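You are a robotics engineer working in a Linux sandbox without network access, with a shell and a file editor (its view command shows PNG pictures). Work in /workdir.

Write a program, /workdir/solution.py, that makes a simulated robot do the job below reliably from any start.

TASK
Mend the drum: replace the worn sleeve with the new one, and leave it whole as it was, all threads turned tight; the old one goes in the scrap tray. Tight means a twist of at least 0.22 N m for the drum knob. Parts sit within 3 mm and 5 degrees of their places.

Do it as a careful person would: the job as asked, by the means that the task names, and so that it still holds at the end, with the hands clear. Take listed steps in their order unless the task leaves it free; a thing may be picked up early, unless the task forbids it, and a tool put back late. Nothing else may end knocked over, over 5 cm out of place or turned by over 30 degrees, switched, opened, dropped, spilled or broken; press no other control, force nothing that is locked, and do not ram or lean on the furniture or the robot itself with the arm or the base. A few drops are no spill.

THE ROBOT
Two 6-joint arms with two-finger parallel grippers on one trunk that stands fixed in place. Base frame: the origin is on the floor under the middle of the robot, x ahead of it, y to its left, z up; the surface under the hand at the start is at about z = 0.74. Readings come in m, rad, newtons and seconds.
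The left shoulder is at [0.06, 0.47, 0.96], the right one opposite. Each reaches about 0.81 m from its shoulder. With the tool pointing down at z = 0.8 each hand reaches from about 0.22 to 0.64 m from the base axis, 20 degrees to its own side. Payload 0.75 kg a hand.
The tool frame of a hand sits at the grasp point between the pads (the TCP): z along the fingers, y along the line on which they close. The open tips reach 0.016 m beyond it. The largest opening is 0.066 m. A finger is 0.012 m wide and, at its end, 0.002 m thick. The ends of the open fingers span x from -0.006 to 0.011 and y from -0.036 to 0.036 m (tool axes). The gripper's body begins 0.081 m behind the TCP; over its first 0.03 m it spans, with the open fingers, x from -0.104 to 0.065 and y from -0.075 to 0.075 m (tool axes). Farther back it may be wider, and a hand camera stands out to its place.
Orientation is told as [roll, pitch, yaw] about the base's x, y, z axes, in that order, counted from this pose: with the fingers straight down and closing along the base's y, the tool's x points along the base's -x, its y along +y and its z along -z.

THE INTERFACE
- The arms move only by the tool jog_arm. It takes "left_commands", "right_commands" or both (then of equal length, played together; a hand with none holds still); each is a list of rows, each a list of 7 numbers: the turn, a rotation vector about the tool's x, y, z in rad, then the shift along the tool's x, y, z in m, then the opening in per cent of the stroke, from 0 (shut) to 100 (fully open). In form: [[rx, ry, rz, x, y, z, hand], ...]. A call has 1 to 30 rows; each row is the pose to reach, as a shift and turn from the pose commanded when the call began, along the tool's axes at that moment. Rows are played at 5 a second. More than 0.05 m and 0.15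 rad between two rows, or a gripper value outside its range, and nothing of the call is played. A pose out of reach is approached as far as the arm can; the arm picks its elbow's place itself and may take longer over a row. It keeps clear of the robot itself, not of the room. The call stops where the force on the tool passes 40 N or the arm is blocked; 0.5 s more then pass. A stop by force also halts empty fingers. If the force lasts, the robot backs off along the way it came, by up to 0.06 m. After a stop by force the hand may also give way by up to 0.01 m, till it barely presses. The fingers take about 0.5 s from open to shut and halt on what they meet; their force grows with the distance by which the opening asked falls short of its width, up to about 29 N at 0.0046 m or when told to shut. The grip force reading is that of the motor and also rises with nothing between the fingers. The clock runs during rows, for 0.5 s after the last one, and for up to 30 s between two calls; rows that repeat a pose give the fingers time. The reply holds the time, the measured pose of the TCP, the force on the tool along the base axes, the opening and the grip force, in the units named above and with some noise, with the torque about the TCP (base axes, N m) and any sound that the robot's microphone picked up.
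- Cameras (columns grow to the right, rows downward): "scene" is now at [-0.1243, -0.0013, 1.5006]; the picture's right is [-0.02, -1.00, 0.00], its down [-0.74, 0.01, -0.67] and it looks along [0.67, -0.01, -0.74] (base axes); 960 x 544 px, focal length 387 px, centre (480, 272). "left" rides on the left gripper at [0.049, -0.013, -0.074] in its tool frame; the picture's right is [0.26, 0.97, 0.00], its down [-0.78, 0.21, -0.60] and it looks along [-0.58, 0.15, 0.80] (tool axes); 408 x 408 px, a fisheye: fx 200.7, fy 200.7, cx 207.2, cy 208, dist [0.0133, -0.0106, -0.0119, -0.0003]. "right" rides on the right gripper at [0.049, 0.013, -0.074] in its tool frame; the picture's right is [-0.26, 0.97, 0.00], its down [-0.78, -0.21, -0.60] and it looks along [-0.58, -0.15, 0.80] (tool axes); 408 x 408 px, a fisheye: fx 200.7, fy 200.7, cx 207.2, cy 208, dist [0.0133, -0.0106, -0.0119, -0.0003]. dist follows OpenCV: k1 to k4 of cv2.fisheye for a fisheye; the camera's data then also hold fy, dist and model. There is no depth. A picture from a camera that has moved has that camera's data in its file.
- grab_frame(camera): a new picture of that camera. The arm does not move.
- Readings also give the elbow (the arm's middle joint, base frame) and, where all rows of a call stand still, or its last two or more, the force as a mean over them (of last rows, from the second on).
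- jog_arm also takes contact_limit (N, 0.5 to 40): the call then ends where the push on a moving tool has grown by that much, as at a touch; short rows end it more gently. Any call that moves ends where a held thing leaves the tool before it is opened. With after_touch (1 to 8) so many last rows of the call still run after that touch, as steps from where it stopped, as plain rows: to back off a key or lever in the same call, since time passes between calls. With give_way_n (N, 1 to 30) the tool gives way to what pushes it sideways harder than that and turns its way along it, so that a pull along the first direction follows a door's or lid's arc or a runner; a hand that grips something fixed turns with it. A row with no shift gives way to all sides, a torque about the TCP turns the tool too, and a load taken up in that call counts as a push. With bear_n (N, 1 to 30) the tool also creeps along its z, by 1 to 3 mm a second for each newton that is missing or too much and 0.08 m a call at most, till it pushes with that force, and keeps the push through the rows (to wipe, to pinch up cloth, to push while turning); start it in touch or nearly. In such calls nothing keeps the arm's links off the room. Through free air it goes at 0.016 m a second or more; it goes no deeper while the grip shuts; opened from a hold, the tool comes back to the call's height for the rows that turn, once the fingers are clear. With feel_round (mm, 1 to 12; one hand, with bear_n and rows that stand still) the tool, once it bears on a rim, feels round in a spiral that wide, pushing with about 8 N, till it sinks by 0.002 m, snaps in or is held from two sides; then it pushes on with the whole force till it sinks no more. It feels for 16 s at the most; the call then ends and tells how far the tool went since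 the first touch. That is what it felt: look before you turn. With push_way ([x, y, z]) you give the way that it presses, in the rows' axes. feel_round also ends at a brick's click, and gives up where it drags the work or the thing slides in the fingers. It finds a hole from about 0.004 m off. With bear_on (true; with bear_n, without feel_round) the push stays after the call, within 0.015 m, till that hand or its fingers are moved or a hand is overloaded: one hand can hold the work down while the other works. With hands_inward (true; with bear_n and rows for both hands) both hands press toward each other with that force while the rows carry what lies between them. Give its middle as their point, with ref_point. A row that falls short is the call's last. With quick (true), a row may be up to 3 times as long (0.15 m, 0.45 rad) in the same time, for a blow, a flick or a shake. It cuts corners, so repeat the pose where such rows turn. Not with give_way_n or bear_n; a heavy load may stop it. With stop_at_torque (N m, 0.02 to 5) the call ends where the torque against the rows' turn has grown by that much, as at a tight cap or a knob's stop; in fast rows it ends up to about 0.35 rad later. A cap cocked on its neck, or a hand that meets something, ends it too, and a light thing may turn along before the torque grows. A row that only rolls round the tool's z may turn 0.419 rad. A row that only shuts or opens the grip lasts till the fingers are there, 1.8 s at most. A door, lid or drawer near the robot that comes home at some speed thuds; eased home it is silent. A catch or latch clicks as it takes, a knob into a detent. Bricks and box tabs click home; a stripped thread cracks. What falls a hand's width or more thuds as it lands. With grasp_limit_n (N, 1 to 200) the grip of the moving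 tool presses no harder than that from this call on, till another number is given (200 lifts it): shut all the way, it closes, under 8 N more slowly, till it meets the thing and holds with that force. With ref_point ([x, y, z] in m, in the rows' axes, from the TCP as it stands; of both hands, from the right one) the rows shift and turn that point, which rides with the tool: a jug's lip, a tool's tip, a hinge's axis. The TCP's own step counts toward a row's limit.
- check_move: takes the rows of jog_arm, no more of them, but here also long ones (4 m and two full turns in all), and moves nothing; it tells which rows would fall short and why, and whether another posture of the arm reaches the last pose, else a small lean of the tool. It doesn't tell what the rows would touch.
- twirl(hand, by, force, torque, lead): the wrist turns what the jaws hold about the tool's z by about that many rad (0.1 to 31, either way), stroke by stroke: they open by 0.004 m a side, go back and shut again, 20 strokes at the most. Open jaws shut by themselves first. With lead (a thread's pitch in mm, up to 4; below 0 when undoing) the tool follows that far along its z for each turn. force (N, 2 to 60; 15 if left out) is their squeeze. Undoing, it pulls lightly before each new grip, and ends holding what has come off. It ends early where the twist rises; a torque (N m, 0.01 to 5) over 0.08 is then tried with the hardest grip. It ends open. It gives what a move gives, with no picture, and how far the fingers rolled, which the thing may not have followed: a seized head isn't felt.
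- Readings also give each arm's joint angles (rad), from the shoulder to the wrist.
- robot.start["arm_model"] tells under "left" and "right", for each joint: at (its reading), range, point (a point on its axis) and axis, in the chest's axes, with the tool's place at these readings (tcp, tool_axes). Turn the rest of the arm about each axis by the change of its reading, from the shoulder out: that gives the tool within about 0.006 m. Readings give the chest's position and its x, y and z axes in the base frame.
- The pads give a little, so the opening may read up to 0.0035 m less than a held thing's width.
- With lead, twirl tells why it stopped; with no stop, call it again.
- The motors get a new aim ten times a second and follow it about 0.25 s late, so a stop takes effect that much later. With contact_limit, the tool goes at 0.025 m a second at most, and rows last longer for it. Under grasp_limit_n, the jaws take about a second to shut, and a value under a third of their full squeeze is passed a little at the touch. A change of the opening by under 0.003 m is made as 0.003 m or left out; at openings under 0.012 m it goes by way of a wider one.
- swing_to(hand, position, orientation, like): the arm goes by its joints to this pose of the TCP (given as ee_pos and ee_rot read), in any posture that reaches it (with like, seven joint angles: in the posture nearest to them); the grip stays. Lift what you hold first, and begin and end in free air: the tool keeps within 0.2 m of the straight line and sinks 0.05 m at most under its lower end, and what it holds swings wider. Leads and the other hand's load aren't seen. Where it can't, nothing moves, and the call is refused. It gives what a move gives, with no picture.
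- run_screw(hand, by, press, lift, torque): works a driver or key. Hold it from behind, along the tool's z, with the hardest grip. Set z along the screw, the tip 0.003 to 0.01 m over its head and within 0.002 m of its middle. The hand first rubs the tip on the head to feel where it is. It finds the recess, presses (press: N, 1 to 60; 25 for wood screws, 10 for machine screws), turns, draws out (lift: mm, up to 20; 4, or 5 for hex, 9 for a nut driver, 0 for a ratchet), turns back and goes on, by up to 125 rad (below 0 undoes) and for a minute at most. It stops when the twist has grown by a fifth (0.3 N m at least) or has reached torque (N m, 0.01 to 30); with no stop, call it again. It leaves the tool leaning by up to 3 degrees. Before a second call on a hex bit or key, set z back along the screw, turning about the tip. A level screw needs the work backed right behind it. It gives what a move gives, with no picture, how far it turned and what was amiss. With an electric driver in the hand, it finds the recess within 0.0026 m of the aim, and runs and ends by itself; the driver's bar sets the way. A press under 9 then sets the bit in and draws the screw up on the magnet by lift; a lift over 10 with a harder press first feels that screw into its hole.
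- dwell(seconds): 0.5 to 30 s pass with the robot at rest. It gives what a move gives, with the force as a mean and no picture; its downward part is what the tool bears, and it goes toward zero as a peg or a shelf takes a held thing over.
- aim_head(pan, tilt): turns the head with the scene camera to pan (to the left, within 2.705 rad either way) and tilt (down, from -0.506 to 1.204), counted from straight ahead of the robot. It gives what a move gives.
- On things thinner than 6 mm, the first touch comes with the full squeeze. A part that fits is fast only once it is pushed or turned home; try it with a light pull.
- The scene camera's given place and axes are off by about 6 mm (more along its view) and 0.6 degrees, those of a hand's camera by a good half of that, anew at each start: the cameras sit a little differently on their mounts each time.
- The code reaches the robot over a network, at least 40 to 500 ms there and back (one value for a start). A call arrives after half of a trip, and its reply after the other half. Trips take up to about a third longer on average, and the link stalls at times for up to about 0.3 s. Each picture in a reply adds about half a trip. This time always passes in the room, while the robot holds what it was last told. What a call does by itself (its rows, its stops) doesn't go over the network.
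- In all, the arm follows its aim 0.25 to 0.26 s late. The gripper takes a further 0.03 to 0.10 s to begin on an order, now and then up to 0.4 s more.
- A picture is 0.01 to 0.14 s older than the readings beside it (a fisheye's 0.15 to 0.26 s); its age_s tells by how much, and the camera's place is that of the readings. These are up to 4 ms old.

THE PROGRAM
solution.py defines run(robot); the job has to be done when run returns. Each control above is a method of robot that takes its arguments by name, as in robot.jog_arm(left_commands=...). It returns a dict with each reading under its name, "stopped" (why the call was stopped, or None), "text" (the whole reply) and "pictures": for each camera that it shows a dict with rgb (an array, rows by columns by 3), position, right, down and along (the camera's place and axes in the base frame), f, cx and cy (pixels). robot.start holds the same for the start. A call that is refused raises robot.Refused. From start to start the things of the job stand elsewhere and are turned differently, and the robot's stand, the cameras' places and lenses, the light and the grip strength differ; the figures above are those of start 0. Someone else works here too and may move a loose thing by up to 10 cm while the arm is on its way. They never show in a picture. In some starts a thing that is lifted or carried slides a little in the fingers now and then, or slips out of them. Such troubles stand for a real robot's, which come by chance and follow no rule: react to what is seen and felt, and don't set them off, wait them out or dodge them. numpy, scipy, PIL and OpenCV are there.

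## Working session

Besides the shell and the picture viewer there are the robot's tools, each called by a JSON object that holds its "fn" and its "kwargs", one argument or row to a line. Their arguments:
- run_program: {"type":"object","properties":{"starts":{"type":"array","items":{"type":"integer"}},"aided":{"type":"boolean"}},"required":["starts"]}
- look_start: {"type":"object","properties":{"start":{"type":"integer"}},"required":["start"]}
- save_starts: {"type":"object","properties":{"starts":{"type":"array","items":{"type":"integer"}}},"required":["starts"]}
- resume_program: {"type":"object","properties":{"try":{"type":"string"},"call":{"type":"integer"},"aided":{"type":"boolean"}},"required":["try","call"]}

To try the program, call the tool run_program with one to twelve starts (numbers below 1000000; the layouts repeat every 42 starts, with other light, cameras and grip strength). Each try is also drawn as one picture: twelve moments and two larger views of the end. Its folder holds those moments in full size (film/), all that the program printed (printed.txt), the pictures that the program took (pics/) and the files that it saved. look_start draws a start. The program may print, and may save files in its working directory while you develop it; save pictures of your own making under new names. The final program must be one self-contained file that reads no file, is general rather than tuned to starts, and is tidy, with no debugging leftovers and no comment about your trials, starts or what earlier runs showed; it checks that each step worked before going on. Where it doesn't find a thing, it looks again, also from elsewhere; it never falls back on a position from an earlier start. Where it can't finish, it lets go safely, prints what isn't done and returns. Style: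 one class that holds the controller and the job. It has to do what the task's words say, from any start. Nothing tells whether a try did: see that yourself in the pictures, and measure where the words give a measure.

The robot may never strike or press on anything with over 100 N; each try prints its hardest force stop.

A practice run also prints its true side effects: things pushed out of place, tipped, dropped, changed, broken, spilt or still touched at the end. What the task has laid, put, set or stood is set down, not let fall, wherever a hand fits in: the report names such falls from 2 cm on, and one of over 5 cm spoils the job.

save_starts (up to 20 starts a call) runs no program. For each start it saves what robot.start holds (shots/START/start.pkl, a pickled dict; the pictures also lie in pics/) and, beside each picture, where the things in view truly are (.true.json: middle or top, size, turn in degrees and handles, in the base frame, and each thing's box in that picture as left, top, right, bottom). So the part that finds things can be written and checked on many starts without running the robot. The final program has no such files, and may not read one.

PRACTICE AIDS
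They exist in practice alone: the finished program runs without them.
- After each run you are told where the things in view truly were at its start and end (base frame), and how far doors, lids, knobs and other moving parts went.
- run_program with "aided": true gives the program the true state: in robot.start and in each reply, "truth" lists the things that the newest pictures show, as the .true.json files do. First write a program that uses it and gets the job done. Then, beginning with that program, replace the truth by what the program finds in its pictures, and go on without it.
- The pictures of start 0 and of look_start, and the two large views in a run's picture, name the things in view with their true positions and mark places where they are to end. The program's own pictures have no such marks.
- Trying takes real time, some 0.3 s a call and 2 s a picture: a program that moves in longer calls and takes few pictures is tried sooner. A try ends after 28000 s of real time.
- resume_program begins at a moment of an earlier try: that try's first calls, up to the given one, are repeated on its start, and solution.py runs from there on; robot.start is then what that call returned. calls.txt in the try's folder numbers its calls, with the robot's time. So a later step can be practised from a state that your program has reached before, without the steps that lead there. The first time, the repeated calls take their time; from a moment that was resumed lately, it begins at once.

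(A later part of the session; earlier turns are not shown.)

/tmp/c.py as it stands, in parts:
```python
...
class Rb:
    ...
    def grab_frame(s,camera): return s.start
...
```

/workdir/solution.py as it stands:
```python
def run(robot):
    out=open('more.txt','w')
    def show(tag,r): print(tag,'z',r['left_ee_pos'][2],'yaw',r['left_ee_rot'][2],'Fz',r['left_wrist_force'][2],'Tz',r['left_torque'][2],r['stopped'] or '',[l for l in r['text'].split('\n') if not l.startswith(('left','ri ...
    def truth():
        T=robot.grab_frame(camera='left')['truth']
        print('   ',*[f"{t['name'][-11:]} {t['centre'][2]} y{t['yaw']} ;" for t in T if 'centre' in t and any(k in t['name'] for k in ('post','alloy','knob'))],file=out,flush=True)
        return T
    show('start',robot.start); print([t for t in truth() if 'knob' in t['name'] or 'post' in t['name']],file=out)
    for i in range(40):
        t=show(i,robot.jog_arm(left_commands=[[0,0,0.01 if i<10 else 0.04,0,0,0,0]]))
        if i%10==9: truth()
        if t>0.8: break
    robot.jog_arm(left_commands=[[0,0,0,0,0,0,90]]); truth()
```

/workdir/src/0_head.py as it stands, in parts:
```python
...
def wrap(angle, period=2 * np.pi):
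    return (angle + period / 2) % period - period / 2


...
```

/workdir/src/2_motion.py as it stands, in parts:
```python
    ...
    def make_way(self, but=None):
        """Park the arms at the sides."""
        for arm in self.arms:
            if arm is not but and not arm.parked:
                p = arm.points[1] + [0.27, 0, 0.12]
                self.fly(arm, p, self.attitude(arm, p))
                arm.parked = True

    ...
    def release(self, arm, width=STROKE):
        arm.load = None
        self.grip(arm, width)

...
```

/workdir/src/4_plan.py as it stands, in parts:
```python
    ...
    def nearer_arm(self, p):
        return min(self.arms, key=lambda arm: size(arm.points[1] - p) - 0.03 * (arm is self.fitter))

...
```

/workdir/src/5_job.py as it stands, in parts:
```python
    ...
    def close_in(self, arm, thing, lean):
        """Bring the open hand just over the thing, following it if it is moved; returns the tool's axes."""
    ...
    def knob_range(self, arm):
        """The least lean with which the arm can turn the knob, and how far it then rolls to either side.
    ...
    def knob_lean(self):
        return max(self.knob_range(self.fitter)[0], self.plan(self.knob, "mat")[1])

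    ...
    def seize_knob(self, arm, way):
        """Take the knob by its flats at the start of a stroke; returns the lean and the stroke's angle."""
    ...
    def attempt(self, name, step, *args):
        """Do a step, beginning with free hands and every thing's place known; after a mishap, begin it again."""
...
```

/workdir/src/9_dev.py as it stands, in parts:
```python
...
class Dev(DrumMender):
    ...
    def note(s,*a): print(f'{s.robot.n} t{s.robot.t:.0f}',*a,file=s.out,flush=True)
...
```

```bash
cd /workdir && for f in runs/022_*/notes.txt runs/023_*/notes.txt; do echo $f; grep -E "TQ (wind|crack)|   yaw|FINAL" $f | awk '/TQ/{tag=substr($4,1,1); t=$8} /yaw/{printf "%s%s@%s ",tag,t,$5} /FINAL/{printf "| F\n"}'; echo; done | cut -c1-700
```

```text
runs/022_start20/notes.txt
w0.02@59.0 w-0.00@58.0 w-0.03@57.0 w0.02@57.0 w-0.01@55.0 w-0.01@55.0 w-0.03@54.0 w-0.07@53.0 w-0.04@52.0 w0.02@52.0 w-0.06@50.0 w0.09@-28.0 w0.16@-29.0 w0.33@-30.0 w0.23@-31.0 w0.10@-32.0 w0.12@-32.0 w0.23@-33.0 w0.18@-34.0 w0.14@-35.0 w-0.03@-36.0 w-0.09@-38.0 w0.05@-119.0 w0.03@-120.0 w0.00@-121.0 w0.02@-122.0 w-0.02@-123.0 w-0.02@-124.0 w0.01@-125.0 w0.01@-125.0 w0.02@-126.0 w0.05@-127.0 w0.04@-128.0 w0.06@-142.0 w-0.12@-144.0 w0.01@-144.0 w0.01@-145.0 w-0.01@-146.0 w-0.03@-147.0 w-0.02@-148.0 w0.03@-149.0 w-0.03@-150.0 w-0.05@-151.0 w-0.01@-151.0 w0.01@-155.0 w0.14@-154.0 w0.10@-154.0 w0.34@-154.0 w0.46@-154.0 w0.32@-154.0 w0.39@-154.0 w0.51@-154.0 | F
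w0.17@-155.0 w0.26@-154.0 w0.28@-154.0 | F
w0.26@-154.0 w0.30@-154.0 | F

runs/022_start24/notes.txt
w0.18@-23.0 w0.12@-24.0 w0.12@-25.0 w0.09@-26.0 w0.07@-27.0 w0.14@-27.0 w0.09@-28.0 w0.05@-29.0 w0.08@-30.0 w0.08@-31.0 w0.13@-32.0 w0.09@-140.0 w0.10@-141.0 w0.00@-142.0 w0.32@-142.0 w0.52@-142.0 w0.58@-142.0 w0.77@-142.0 w0.79@-142.0 | F
w0.12@-142.0 w0.32@-142.0 w0.52@-142.0 | F
w0.16@-141.0 w0.04@-142.0 w0.20@-141.0 w0.42@-141.0 w0.45@-142.0 w0.62@-142.0 w0.71@-142.0 | F

runs/022_start28/notes.txt
w0.18@-152.0 w0.38@-152.0 w0.48@-152.0 w0.50@-151.0 w0.63@-152.0 w0.77@-152.0 w0.80@-152.0 | F
w0.09@-152.0 w0.08@-151.0 w0.20@-152.0 w0.18@-151.0 w0.45@-151.0 w0.46@-152.0 w0.44@-152.0 | F
w0.16@-151.0 w0.10@-152.0 w0.24@-152.0 w0.24@-152.0 w0.39@-151.0 w0.45@-152.0 | F

runs/022_start31/notes.txt
w0.07@-154.0 w0.29@-154.0 w0.37@-155.0 w0.43@-155.0 w0.68@-154.0 w0.73@-154.0 | F
w0.11@-154.0 w0.26@-155.0 w0.31@-154.0 w0.36@-154.0 w0.48@-154.0 w0.54@-155.0 w0.61@-154.0 w0.75@-155.0 w0.73@-154.0 | F
w0.05@-154.0 w0.22@-155.0 w0.44@-155.0 w0.62@-155.0 w0.63@-155.0 | F

runs/022_start42/notes.txt
w0.25@-152.0 w0.39@-152.0 w0.62@-152.0 w0.73@-152.0 w0.84@-152.0 w0.83@-152.0 | F
w0.24@-152.0 w0.34@-152.0 w0.62@-152.0 w0.65@-152.0 w0.72@-152.0 w0.83@-152.0 w0.68@-152.0 w0.79@-152.0 w0.89@-152.0 | F
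w0.23@-152.0 w0.48@-152.0 w0.62@-152.0 w0.70@-152.0 w0.78@-152.0 w0.82@-152.0 | F

runs/022_start52/notes.txt
w0.02@-18.0 w0.15@-19.0 w0.15@-20.0 w0.20@-20.0 w0.38@-21.0 w0.35@-22.0 w0.38@-22.0 w0.34@-23.0 w0.42@-24.0 w0.38@-24.0 w0.53@-25.0 w0.00@-32.0 w0.09@-32.0 w0.17@-33.0 w0.06@-34.0 w0.31@-33.0 w0.13@-34.0 w0.06@-35.0 w0.12@-36.0 w0.19@-36.0 w0.27@-37.0 w0.19@-38.0 w0.14@-147.0 w0.36@-147.0 w0.49@-147.0 w0.57@-147.0 w0.76@-147.0 | F
w0.08@-145.0 w0.24@-145.0 w0.31@-145.0 w0.40@-145.0 w0.23@-145.0 w0.40@-146.0 w0.45@-146.0 | F
w0.09@-147.0 w0.28@-147.0 w0.31@-148.0 w0.38@-147.0 w0.47@-148.0 w0.53@-148.0 w0.65@-148.0 | F

runs/023_start20/notes.txt
c-0.28@7.0 w0.06@43.0 w0.17@43.0 w0.18@42.0 w0.15@41.0 w0.16@40.0 w0.14@40.0 w0.14@39.0 w0.13@38.0 w0.16@37.0 w0.10@89.0 w0.19@88.0 w0.12@88.0 w0.07@87.0 w0.14@86.0 w0.14@85.0 w0.23@85.0 w0.16@83.0 w0.24@83.0 w0.09@-30.0 w0.17@-31.0 w0.16@-32.0 w0.14@-33.0 w0.13@-34.0 w0.33@-34.0 w0.21@-35.0 w0.26@-35.0 w0.38@-36.0 w0.00@-101.0 w0.13@-102.0 w0.23@-103.0 w0.15@-104.0 w0.10@-104.0 w0.19@-105.0 w0.18@-106.0 w0.12@-107.0 w0.15@-108.0 w0.25@-142.0 w0.37@-142.0 w0.63@-143.0 w0.73@-142.0 | F
c-0.13@-134.0 w0.11@-133.0 w0.14@-134.0 w0.15@-135.0 w0.14@-136.0 w0.22@-136.0 w0.24@-137.0 w0.31@-138.0 w0.29@-139.0 w0.13@-140.0 w0.06@-137.0 w0.02@-138.0 w0.22@-138.0 w0.23@-139.0 w0.23@-140.0 w0.20@-141.0 w0.24@-142.0 w0.21@-141.0 w0.43@-142.0 w-0.05@-142.0 w0.16@-142.0 w0.20@-143.0 w0.47@-143.0 w0.62@-143.0 | F
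c-0.28@-134.0 w0.14@-118.0 w0.20@-119.0 w0.25@-120.0 w0.19@-121.0 w0.22@-121.0 w0.23@-122.0 w0.16@-123.0 w0.26@-124.0 w0.22@-125.0 w0.18@-105.0 w0.08@-106.0 w0.12@-106.0 w0.21@-107.0 w0.17@-108.0 w0.20@-109.0 w0.33@-109.0 w0.22@-110.0 w0.29@-111.0 w0.17@-142.0 w0.43@-142.0 w0.49@-142.0 w0.59@-143.0 | F

runs/023_start24/notes.txt
c-0.12@8.0 w0.06@23.0 w0.13@22.0 w0.17@22.0 w0.12@21.0 w0.17@20.0 w0.13@19.0 w0.13@18.0 w0.16@17.0 w0.16@17.0 w0.07@69.0 w0.11@68.0 w0.11@67.0 w0.15@66.0 w0.17@65.0 w0.15@65.0 w0.14@64.0 w0.12@63.0 w0.16@62.0 w0.26@-142.0 w0.55@-143.0 w0.62@-143.0 | F
c-0.08@-133.0 w0.05@-119.0 w0.15@-120.0 w0.08@-120.0 w0.14@-122.0 w0.14@-122.0 w0.09@-123.0 w0.07@-124.0 w0.17@-125.0 w0.16@-125.0 w0.14@-119.0 w0.15@-120.0 w0.14@-120.0 w0.10@-121.0 w0.18@-122.0 w0.08@-123.0 w0.14@-124.0 w0.21@-124.0 w0.13@-126.0 w0.21@-142.0 w0.38@-142.0 w0.53@-142.0 w0.75@-143.0 | F
c-0.10@-134.0 w0.12@-132.0 w0.08@-133.0 w0.13@-133.0 w0.14@-134.0 w0.10@-135.0 w0.20@-136.0 w0.13@-137.0 w0.07@-138.0 w0.17@-139.0 w0.08@-135.0 w0.11@-136.0 w0.16@-137.0 w0.11@-138.0 w0.09@-139.0 w0.11@-139.0 w0.20@-140.0 w0.08@-141.0 w0.08@-142.0 w0.12@-142.0 w0.16@-142.0 w0.35@-142.0 w0.54@-143.0 w0.62@-143.0 | F

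runs/023_start28/notes.txt
c-0.15@7.0 w0.08@44.0 w0.07@43.0 w0.11@42.0 w0.14@41.0 w0.16@40.0 w0.08@39.0 w0.17@38.0 w0.08@37.0 w0.21@37.0 w0.03@90.0 w0.09@90.0 w0.13@89.0 w0.09@88.0 w0.17@87.0 w0.10@87.0 w0.14@86.0 w0.15@85.0 w0.18@84.0 w0.03@-28.0 w0.16@-28.0 w0.14@-28.0 w0.14@-29.0 w0.14@-30.0 w0.18@-31.0 w0.20@-32.0 w0.13@-33.0 w0.25@-33.0 w0.14@-140.0 w0.35@-140.0 w0.50@-140.0 w0.61@-140.0 | F
c-0.20@-132.0 w0.11@-130.0 w0.10@-130.0 w0.18@-132.0 w0.15@-132.0 w0.17@-133.0 w0.15@-134.0 w0.11@-135.0 w0.15@-136.0 w0.19@-137.0 w0.04@-133.0 w0.13@-134.0 w0.21@-134.0 w0.15@-135.0 w0.20@-136.0 w0.19@-137.0 w0.23@-138.0 w0.18@-138.0 w0.22@-139.0 w0.07@-132.0 w0.11@-133.0 w0.15@-133.0 w0.22@-134.0 w0.15@-136.0 w0.07@-136.0 w0.13@-137.0 w0.20@-137.0 w0.36@-138.0 w0.11@-137.0 w0.09@-138.0 w0.18@-138.0 w0.11@-140.0 w0.20@-140.0 w0.54@-140.0 w0.68@-140.0 | F
c-0.05@-132.0 w0.16@-127.0 w0.11@-129.0 w0.13@-129.0 w0.14@-130.0 w0.19@-131.0 w0.18@-132.0 w0.13@-133.0 w0.09@-134.0 w0.17@-134.0 w0.05@-132.0 w0.08@-133.0 w0.12@-134.0 w0.09@-134.0 w0.12@-135.0 w0.09@-136.0 w0.11@-137.0 w0.14@-138.0 w0.11@-139.0 w0.07@-139.0 w0.13@-140.0 w0.28@-140.0 w0.32@-140.0 w0.42@-140.0 w0.63@-140.0 w0.75@-140.0 | F

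runs/023_start29/notes.txt
c-0.16@8.0 w0.10@36.0 w0.06@35.0 w0.07@34.0 w0.07@33.0 w0.07@32.0 w0.05@31.0 w0.09@31.0 w0.09@30.0 w0.04@29.0 w0.12@81.0 w0.11@80.0 w0.06@79.0 w0.05@78.0 w0.09@77.0 w0.08@76.0 w0.12@75.0 w0.08@74.0 w0.06@73.0 w0.02@-151.0 w0.33@-151.0 w0.46@-151.0 w0.47@-152.0 w0.64@-151.0 | F
c-0.13@-142.0 w0.09@-143.0 w0.08@-143.0 w0.01@-144.0 w0.15@-145.0 w0.07@-146.0 w0.13@-147.0 w0.11@-148.0 w0.07@-148.0 w0.06@-149.0 w0.06@-147.0 w0.10@-148.0 w0.07@-148.0 w0.05@-149.0 w0.03@-150.0 w0.10@-151.0 w0.31@-151.0 w0.42@-151.0 w0.61@-151.0 w0.09@-151.0 w0.41@-151.0 w0.51@-151.0 w0.64@-151.0 | F
c-0.14@-143.0 w0.08@-140.0 w0.08@-141.0 w0.04@-142.0 w0.06@-143.0 w0.12@-144.0 w0.07@-145.0 w0.03@-146.0 w0.08@-146.0 w0.10@-147.0 w0.10@-145.0 w0.06@-146.0 w0.10@-147.0 w0.09@-148.0 w0.07@-149.0 w0.04@-150.0 w0.08@-150.0 w0.15@-151.0 w0.25@-151.0 w0.04@-150.0 w0.12@-151.0 w0.34@-151.0 w0.47@-151.0 w0.60@-151.0 w0.65@-151.0 | F

runs/023_start31/notes.txt
c-0.17@8.0 w0.06@16.0 w0.17@15.0 w0.16@15.0 w0.09@13.0 w0.19@13.0 w0.20@12.0 w0.17@11.0 w0.10@10.0 w0.16@10.0 w0.07@61.0 w0.06@60.0 w0.15@60.0 w0.10@59.0 w0.15@58.0 w0.12@57.0 w0.10@56.0 w0.14@56.0 w0.11@55.0 w0.06@-144.0 w0.23@-144.0 w0.41@-144.0 w0.60@-144.0 w0.73@-145.0 | F
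c-0.15@-137.0 w0.16@-104.0 w0.12@-105.0 w0.13@-106.0 w0.12@-106.0 w0.13@-107.0 w0.13@-108.0 w0.10@-109.0 w0.11@-110.0 w0.11@-111.0 w0.13@-73.0 w0.10@-74.0 w0.06@-75.0 w0.05@-76.0 w0.03@-77.0 w0.18@-77.0 w0.03@-79.0 w0.17@-79.0 w0.11@-80.0 w0.03@-143.0 w0.08@-143.0 w0.06@-144.0 w0.20@-144.0 w0.36@-144.0 w0.60@-145.0 w0.79@-145.0 | F
c-0.09@-136.0 w0.14@-132.0 w0.08@-132.0 w0.07@-133.0 w0.10@-134.0 w0.07@-135.0 w0.12@-136.0 w0.03@-137.0 w0.06@-137.0 w0.09@-138.0 w0.04@-127.0 w0.09@-128.0 w0.17@-129.0 w0.12@-130.0 w0.12@-130.0 w0.07@-132.0 w0.02@-133.0 w0.16@-133.0 w0.06@-134.0 w0.09@-144.0 w0.18@-144.0 w0.38@-144.0 w0.63@-144.0 w0.69@-145.0 | F

runs/023_start39/notes.txt
c-0.06@8.0 w0.05@65.0 w0.10@64.0 w0.08@63.0 w0.11@62.0 w0.09@61.0 w0.10@60.0 w0.13@59.0 w0.10@59.0 w0.08@58.0 w0.05@113.0 w0.06@112.0 w0.08@112.0 w0.04@111.0 w0.09@110.0 w0.06@109.0 w0.08@108.0 w0.09@107.0 w0.08@107.0 w0.24@0.0 w0.40@0.0 w0.63@0.0 w0.71@0.0 | F
c-0.02@8.0 w0.07@64.0 w0.06@64.0 w0.08@63.0 w0.07@62.0 w0.09@61.0 w0.06@60.0 w0.06@59.0 w0.08@59.0 w0.05@58.0 w0.09@113.0 w0.05@113.0 w0.10@112.0 w0.08@111.0 w0.07@110.0 w0.12@109.0 w0.08@108.0 w0.05@107.0 w0.10@107.0 w0.14@0.0 w0.35@0.0 w0.55@-1.0 w0.60@0.0 | F
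c-0.10@9.0 w0.12@11.0 w0.09@10.0 w0.07@9.0 w0.12@8.0 w0.12@7.0 w0.11@7.0 w0.06@6.0 w0.10@5.0 w0.11@4.0 w0.07@57.0 w0.06@56.0 w0.04@55.0 w0.09@54.0 w0.12@53.0 w0.06@53.0 w0.08@52.0 w0.09@51.0 w0.08@50.0 w0.09@1.0 w0.05@0.0 w0.22@0.0 w0.37@0.0 w0.69@0.0 w0.81@0.0 | F

runs/023_start52/notes.txt
c-0.14@8.0 w0.15@57.0 w0.18@57.0 w0.18@56.0 w0.25@55.0 w0.19@54.0 w0.24@53.0 w0.18@52.0 w0.26@51.0 w0.17@51.0 w0.13@103.0 w0.12@102.0 w0.22@102.0 w0.20@101.0 w0.23@100.0 w0.18@99.0 w0.22@99.0 w0.18@98.0 w0.22@97.0 w0.08@-28.0 w0.20@-29.0 w0.17@-30.0 w0.18@-30.0 w0.21@-31.0 w0.15@-32.0 w0.25@-33.0 w0.11@-34.0 w0.24@-34.0 w0.28@-149.0 w0.50@-150.0 w0.69@-150.0 | F
c-0.14@-142.0 w0.14@-137.0 w0.16@-138.0 w0.16@-139.0 w0.16@-140.0 w0.21@-140.0 w0.15@-141.0 w0.24@-142.0 w0.13@-143.0 w0.20@-143.0 w0.05@-140.0 w0.09@-141.0 w0.20@-142.0 w0.17@-143.0 w0.27@-143.0 w0.17@-144.0 w0.17@-145.0 w0.14@-146.0 w0.14@-147.0 w0.10@-149.0 w0.24@-149.0 w0.53@-150.0 w0.65@-150.0 | F
c-0.19@-141.0 w0.11@-138.0 w0.13@-138.0 w0.13@-139.0 w0.17@-140.0 w0.14@-140.0 w0.19@-141.0 w0.21@-142.0 w0.19@-143.0 w0.23@-144.0 w0.02@-136.0 w0.13@-136.0 w0.17@-137.0 w0.17@-138.0 w0.23@-138.0 w0.17@-139.0 w0.22@-140.0 w0.17@-141.0 w0.26@-142.0 w0.39@-150.0 w0.51@-150.0 w0.64@-150.0 | F
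```

```bash
cd /workdir && cat build.sh; grep -h HEARD runs/04[0-5]*/notes.txt runs/03*/notes.txt | sed -E 's/^[0-9]+ t[0-9]+ HEARD //; s/\] \[.*//; s/[0-9.]+/N/g' | sort | uniq -c | sort -rn | head -12 | cut -c1-200
cat > dev/exp_seat.py <<'E'

class Exp(Dev):
    on=False
    def snap(s,camera):
        v=super().snap(camera); s.log[-1]=(None,v,None); return v
    def tq(s,arm,tag):
        F=arm.push; s.robot.grab_frame(camera=arm.name); T=s.robot.T; k,p,f=T['drum knob'],T['drum setting post'],T['thick alloy flange']
        s.note('TQ',tag,f"tw {arm.twist:.2f} rel {wrap(k['yaw']-p['yaw'],360):.0f} z {k['centre'][2]} {k['foot_top_z'][0]} {k['foot_top_z'][1]} fl {f['centre'][2]} {f['foot_top_z'][1]} {wrap(f['yaw']-p['yaw'],360):.0f} post {p['yaw']} Fz {F}")
    def swing(s,arm,angle,lean,*a,**o):
        r=super().swing(arm,angle,lean,*a,**o)
        if arm.opening==0: s.tq(arm,('run' if o.get('stop_at_torque') else 'wind' if angle<0 else 'undo')+('' if r else 'STOP'))
        return r
def run(robot):
    s=Exp(robot)
    try:
        s.attempt('r',s.get_ready); arm=s.fitter=s.nearer_arm(s.post.p)
        s.close_in(arm,s.knob,s.knob_lean()); s.note('LEAN',round(s.knob_range(arm)[0],2)); s.tq(arm,'before')
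        s.seize_knob(arm,-1); s.tq(arm,'gripped')
        for i in range(5):
            s.swing(arm,-0.015,0.0)
            if arm.twist>0.3: break
        s.note('PHASE from start'); s.release(arm); s.attempt('s',s.screw); s.tq(arm,'end')
        s.attempt('u',s.unscrew); s.attempt('b',s.bring,s.knob,'mat'); s.attempt('b',s.bring,s.flange,'mat')
        s.note('PHASE no flange'); s.attempt('s',s.screw); s.tq(arm,'end')
        s.attempt('u',s.unscrew); s.attempt('b',s.bring,s.knob,'mat'); s.attempt('b',s.bring,s.flange,'post')
        s.note('PHASE flange'); s.attempt('s',s.screw); s.tq(arm,'end')
    except Exception: s.note(traceback.format_exc()); print(traceback.format_exc()[-300:])
    s.make_way()
E
./build.sh && cat dev/exp_seat.py >> solution.py && python -c "import solution"
```

```text
#!/bin/bash
cd /workdir
if [ "$1" = final ]; then (cat src/[0-8]_*.py | grep -v '#DEV'; printf '\n\ndef run(robot):\n    DrumMender(robot).mend()\n') > solution.py; else cat src/[0-9]_*.py > solution.py; fi
python -m py_compile solution.py && wc -l solution.py
     33 ['stopped in row N (left hand): the torque grew by the amount asked; the commanded pose is now the measured one'
     13 ['stopped in row N (right hand): the torque grew by the amount asked; the commanded pose is now the measured one'
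      1 ['stopped in row N (right hand): the held thing left the tool; the commanded pose is now the measured one'
      1 ['stopped in row N (left hand): the force on the tool passed its limit at N N (the readings are from after the stop); the commanded pose is now the measured one'
      1 ['heard: thud', 'stopped in row N (right hand): the held thing left the tool; the commanded pose is now the measured one'
1401 solution.py
```

{"fn": "run_program", "kwargs": {
  "starts": [41,0,39,35],
  "aided": true
}}

```text
start 41: the program ran to its end; ended at 901 s after 876 calls; force stops 0; side effects: none; picture: runs/050_start41/film.png
truly, at the start (base frame, m): drum setting post middle [0.492, 0.226, 0.816], turned -123.0 degrees; wide steel flange middle [0.492, 0.226, 0.779], turned -123.0 degrees; new sleeve middle [0.365, 0.392, 0.769], turned -153.0 degrees; blue fine sleeve middle [0.492, 0.226, 0.839], turned -123.0 degrees; thick alloy flange middle [0.492, 0.226, 0.864], turned -123.0 degrees; drum knob middle [0.492, 0.226, 0.88], turned -123.0 degrees; worn sleeve middle [0.492, 0.226, 0.801], turned -123.0 degrees; scrap tray top [0.475, 0.019, 0.754], turned -86.0 degrees; scrap tray middle [0.475, 0.019, 0.764], turned -86.0 degrees; sanding drum parts board middle [0.398, 0.264, 0.745], turned -86.0 degrees
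truly, at the end (base frame, m): drum setting post middle [0.501, 0.221, 0.816], turned -129.0 degrees; wide steel flange middle [0.501, 0.221, 0.779], turned -128.0 degrees; new sleeve middle [0.365, 0.392, 0.769], turned -153.0 degrees; blue fine sleeve middle [0.502, 0.22, 0.839], turned -128.0 degrees; thick alloy flange middle [0.501, 0.221, 0.863], turned -125.0 degrees; drum knob middle [0.501, 0.221, 0.88], turned -56.0 degrees; worn sleeve middle [0.502, 0.22, 0.801], turned -128.0 degrees; scrap tray top [0.475, 0.019, 0.754], turned -86.0 degrees; sanding drum parts board middle [0.4, 0.263, 0.745], turned -86.0 degrees

start 0: the program ran to its end; ended at 973 s after 864 calls; force stops 0; side effects: none; picture: runs/050_start0/film.png
truly, at the start (base frame, m): drum setting post middle [0.355, 0.092, 0.816], turned -106.0 degrees; wide steel flange middle [0.355, 0.092, 0.779], turned -106.0 degrees; new sleeve middle [0.487, 0.281, 0.769], turned -104.0 degrees; blue fine sleeve middle [0.355, 0.092, 0.839], turned -106.0 degrees; thick alloy flange middle [0.355, 0.092, 0.864], turned -106.0 degrees; drum knob middle [0.355, 0.092, 0.88], turned -106.0 degrees; worn sleeve middle [0.355, 0.092, 0.801], turned -106.0 degrees; scrap tray top [0.486, -0.165, 0.754], turned -88.0 degrees; scrap tray middle [0.486, -0.165, 0.764], turned -88.0 degrees; sanding drum parts board middle [0.416, 0.082, 0.745], turned -88.0 degrees
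truly, at the end (base frame, m): drum setting post middle [0.361, 0.083, 0.816], turned -109.0 degrees; wide steel flange middle [0.362, 0.083, 0.779], turned -109.0 degrees; new sleeve middle [0.487, 0.281, 0.769], turned -104.0 degrees; blue fine sleeve middle [0.362, 0.083, 0.839], turned -109.0 degrees; thick alloy flange middle [0.362, 0.083, 0.863], turned -100.0 degrees; drum knob middle [0.361, 0.083, 0.88], turned -79.0 degrees; worn sleeve middle [0.362, 0.083, 0.801], turned -109.0 degrees; scrap tray top [0.486, -0.166, 0.754], turned -88.0 degrees

start 39: the program ran to its end; ended at 961 s after 904 calls; force stops 0; side effects: none; picture: runs/050_start39/film.png
truly, at the start (base frame, m): drum setting post middle [0.457, -0.066, 0.816], turned -111.0 degrees; wide steel flange middle [0.457, -0.066, 0.779], turned -111.0 degrees; new sleeve middle [0.526, 0.264, 0.769], turned -118.0 degrees; blue fine sleeve middle [0.457, -0.066, 0.839], turned -111.0 degrees; thick alloy flange middle [0.457, -0.066, 0.864], turned -111.0 degrees; drum knob middle [0.457, -0.066, 0.88], turned -111.0 degrees; worn sleeve middle [0.457, -0.066, 0.801], turned -111.0 degrees; scrap tray top [0.502, -0.23, 0.754], turned -91.0 degrees; sanding drum parts board middle [0.447, 0.021, 0.745], turned -91.0 degrees; scrap tray middle [0.502, -0.23, 0.764], turned -91.0 degrees
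truly, at the end (base frame, m): drum setting post middle [0.455, -0.065, 0.816], turned -119.0 degrees; wide steel flange middle [0.455, -0.065, 0.779], turned -119.0 degrees; new sleeve middle [0.526, 0.264, 0.769], turned -118.0 degrees; blue fine sleeve middle [0.455, -0.065, 0.839], turned -119.0 degrees; thick alloy flange middle [0.455, -0.066, 0.863], turned -122.0 degrees; drum knob middle [0.455, -0.065, 0.88], turned -56.0 degrees; worn sleeve middle [0.455, -0.065, 0.801], turned -119.0 degrees; scrap tray top [0.503, -0.229, 0.754], turned -91.0 degrees; scrap tray middle [0.503, -0.229, 0.764], turned -91.0 degrees

start 35: the program ran to its end; ended at 963 s after 906 calls; force stops 0; side effects: none; picture: runs/050_start35/film.png
truly, at the start (base frame, m): drum setting post middle [0.404, 0.182, 0.816], turned -133.0 degrees; wide steel flange middle [0.404, 0.182, 0.779], turned -133.0 degrees; new sleeve middle [0.324, 0.374, 0.769], turned 133.0 degrees; blue fine sleeve middle [0.404, 0.182, 0.839], turned -133.0 degrees; thick alloy flange middle [0.404, 0.182, 0.864], turned -133.0 degrees; drum knob middle [0.404, 0.182, 0.88], turned -133.0 degrees; worn sleeve middle [0.404, 0.182, 0.801], turned -133.0 degrees; scrap tray top [0.375, -0.003, 0.754], turned -91.0 degrees; scrap tray middle [0.375, -0.003, 0.764], turned -91.0 degrees; sanding drum parts board middle [0.319, 0.248, 0.745], turned -91.0 degrees; sanding drum leaflet middle [0.661, 0.055, 0.873], turned -98.0 degrees
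truly, at the end (base frame, m): drum setting post middle [0.412, 0.177, 0.816], turned -135.0 degrees; wide steel flange middle [0.412, 0.176, 0.779], turned -136.0 degrees; new sleeve middle [0.325, 0.373, 0.769], turned 133.0 degrees; blue fine sleeve middle [0.413, 0.176, 0.839], turned -136.0 degrees; thick alloy flange middle [0.412, 0.176, 0.863], turned -147.0 degrees; drum knob middle [0.412, 0.177, 0.88], turned 164.0 degrees; worn sleeve middle [0.413, 0.176, 0.801], turned -136.0 degrees; scrap tray top [0.376, -0.004, 0.754], turned -91.0 degrees; sanding drum parts board middle [0.322, 0.246, 0.745], turned -91.0 degrees
```

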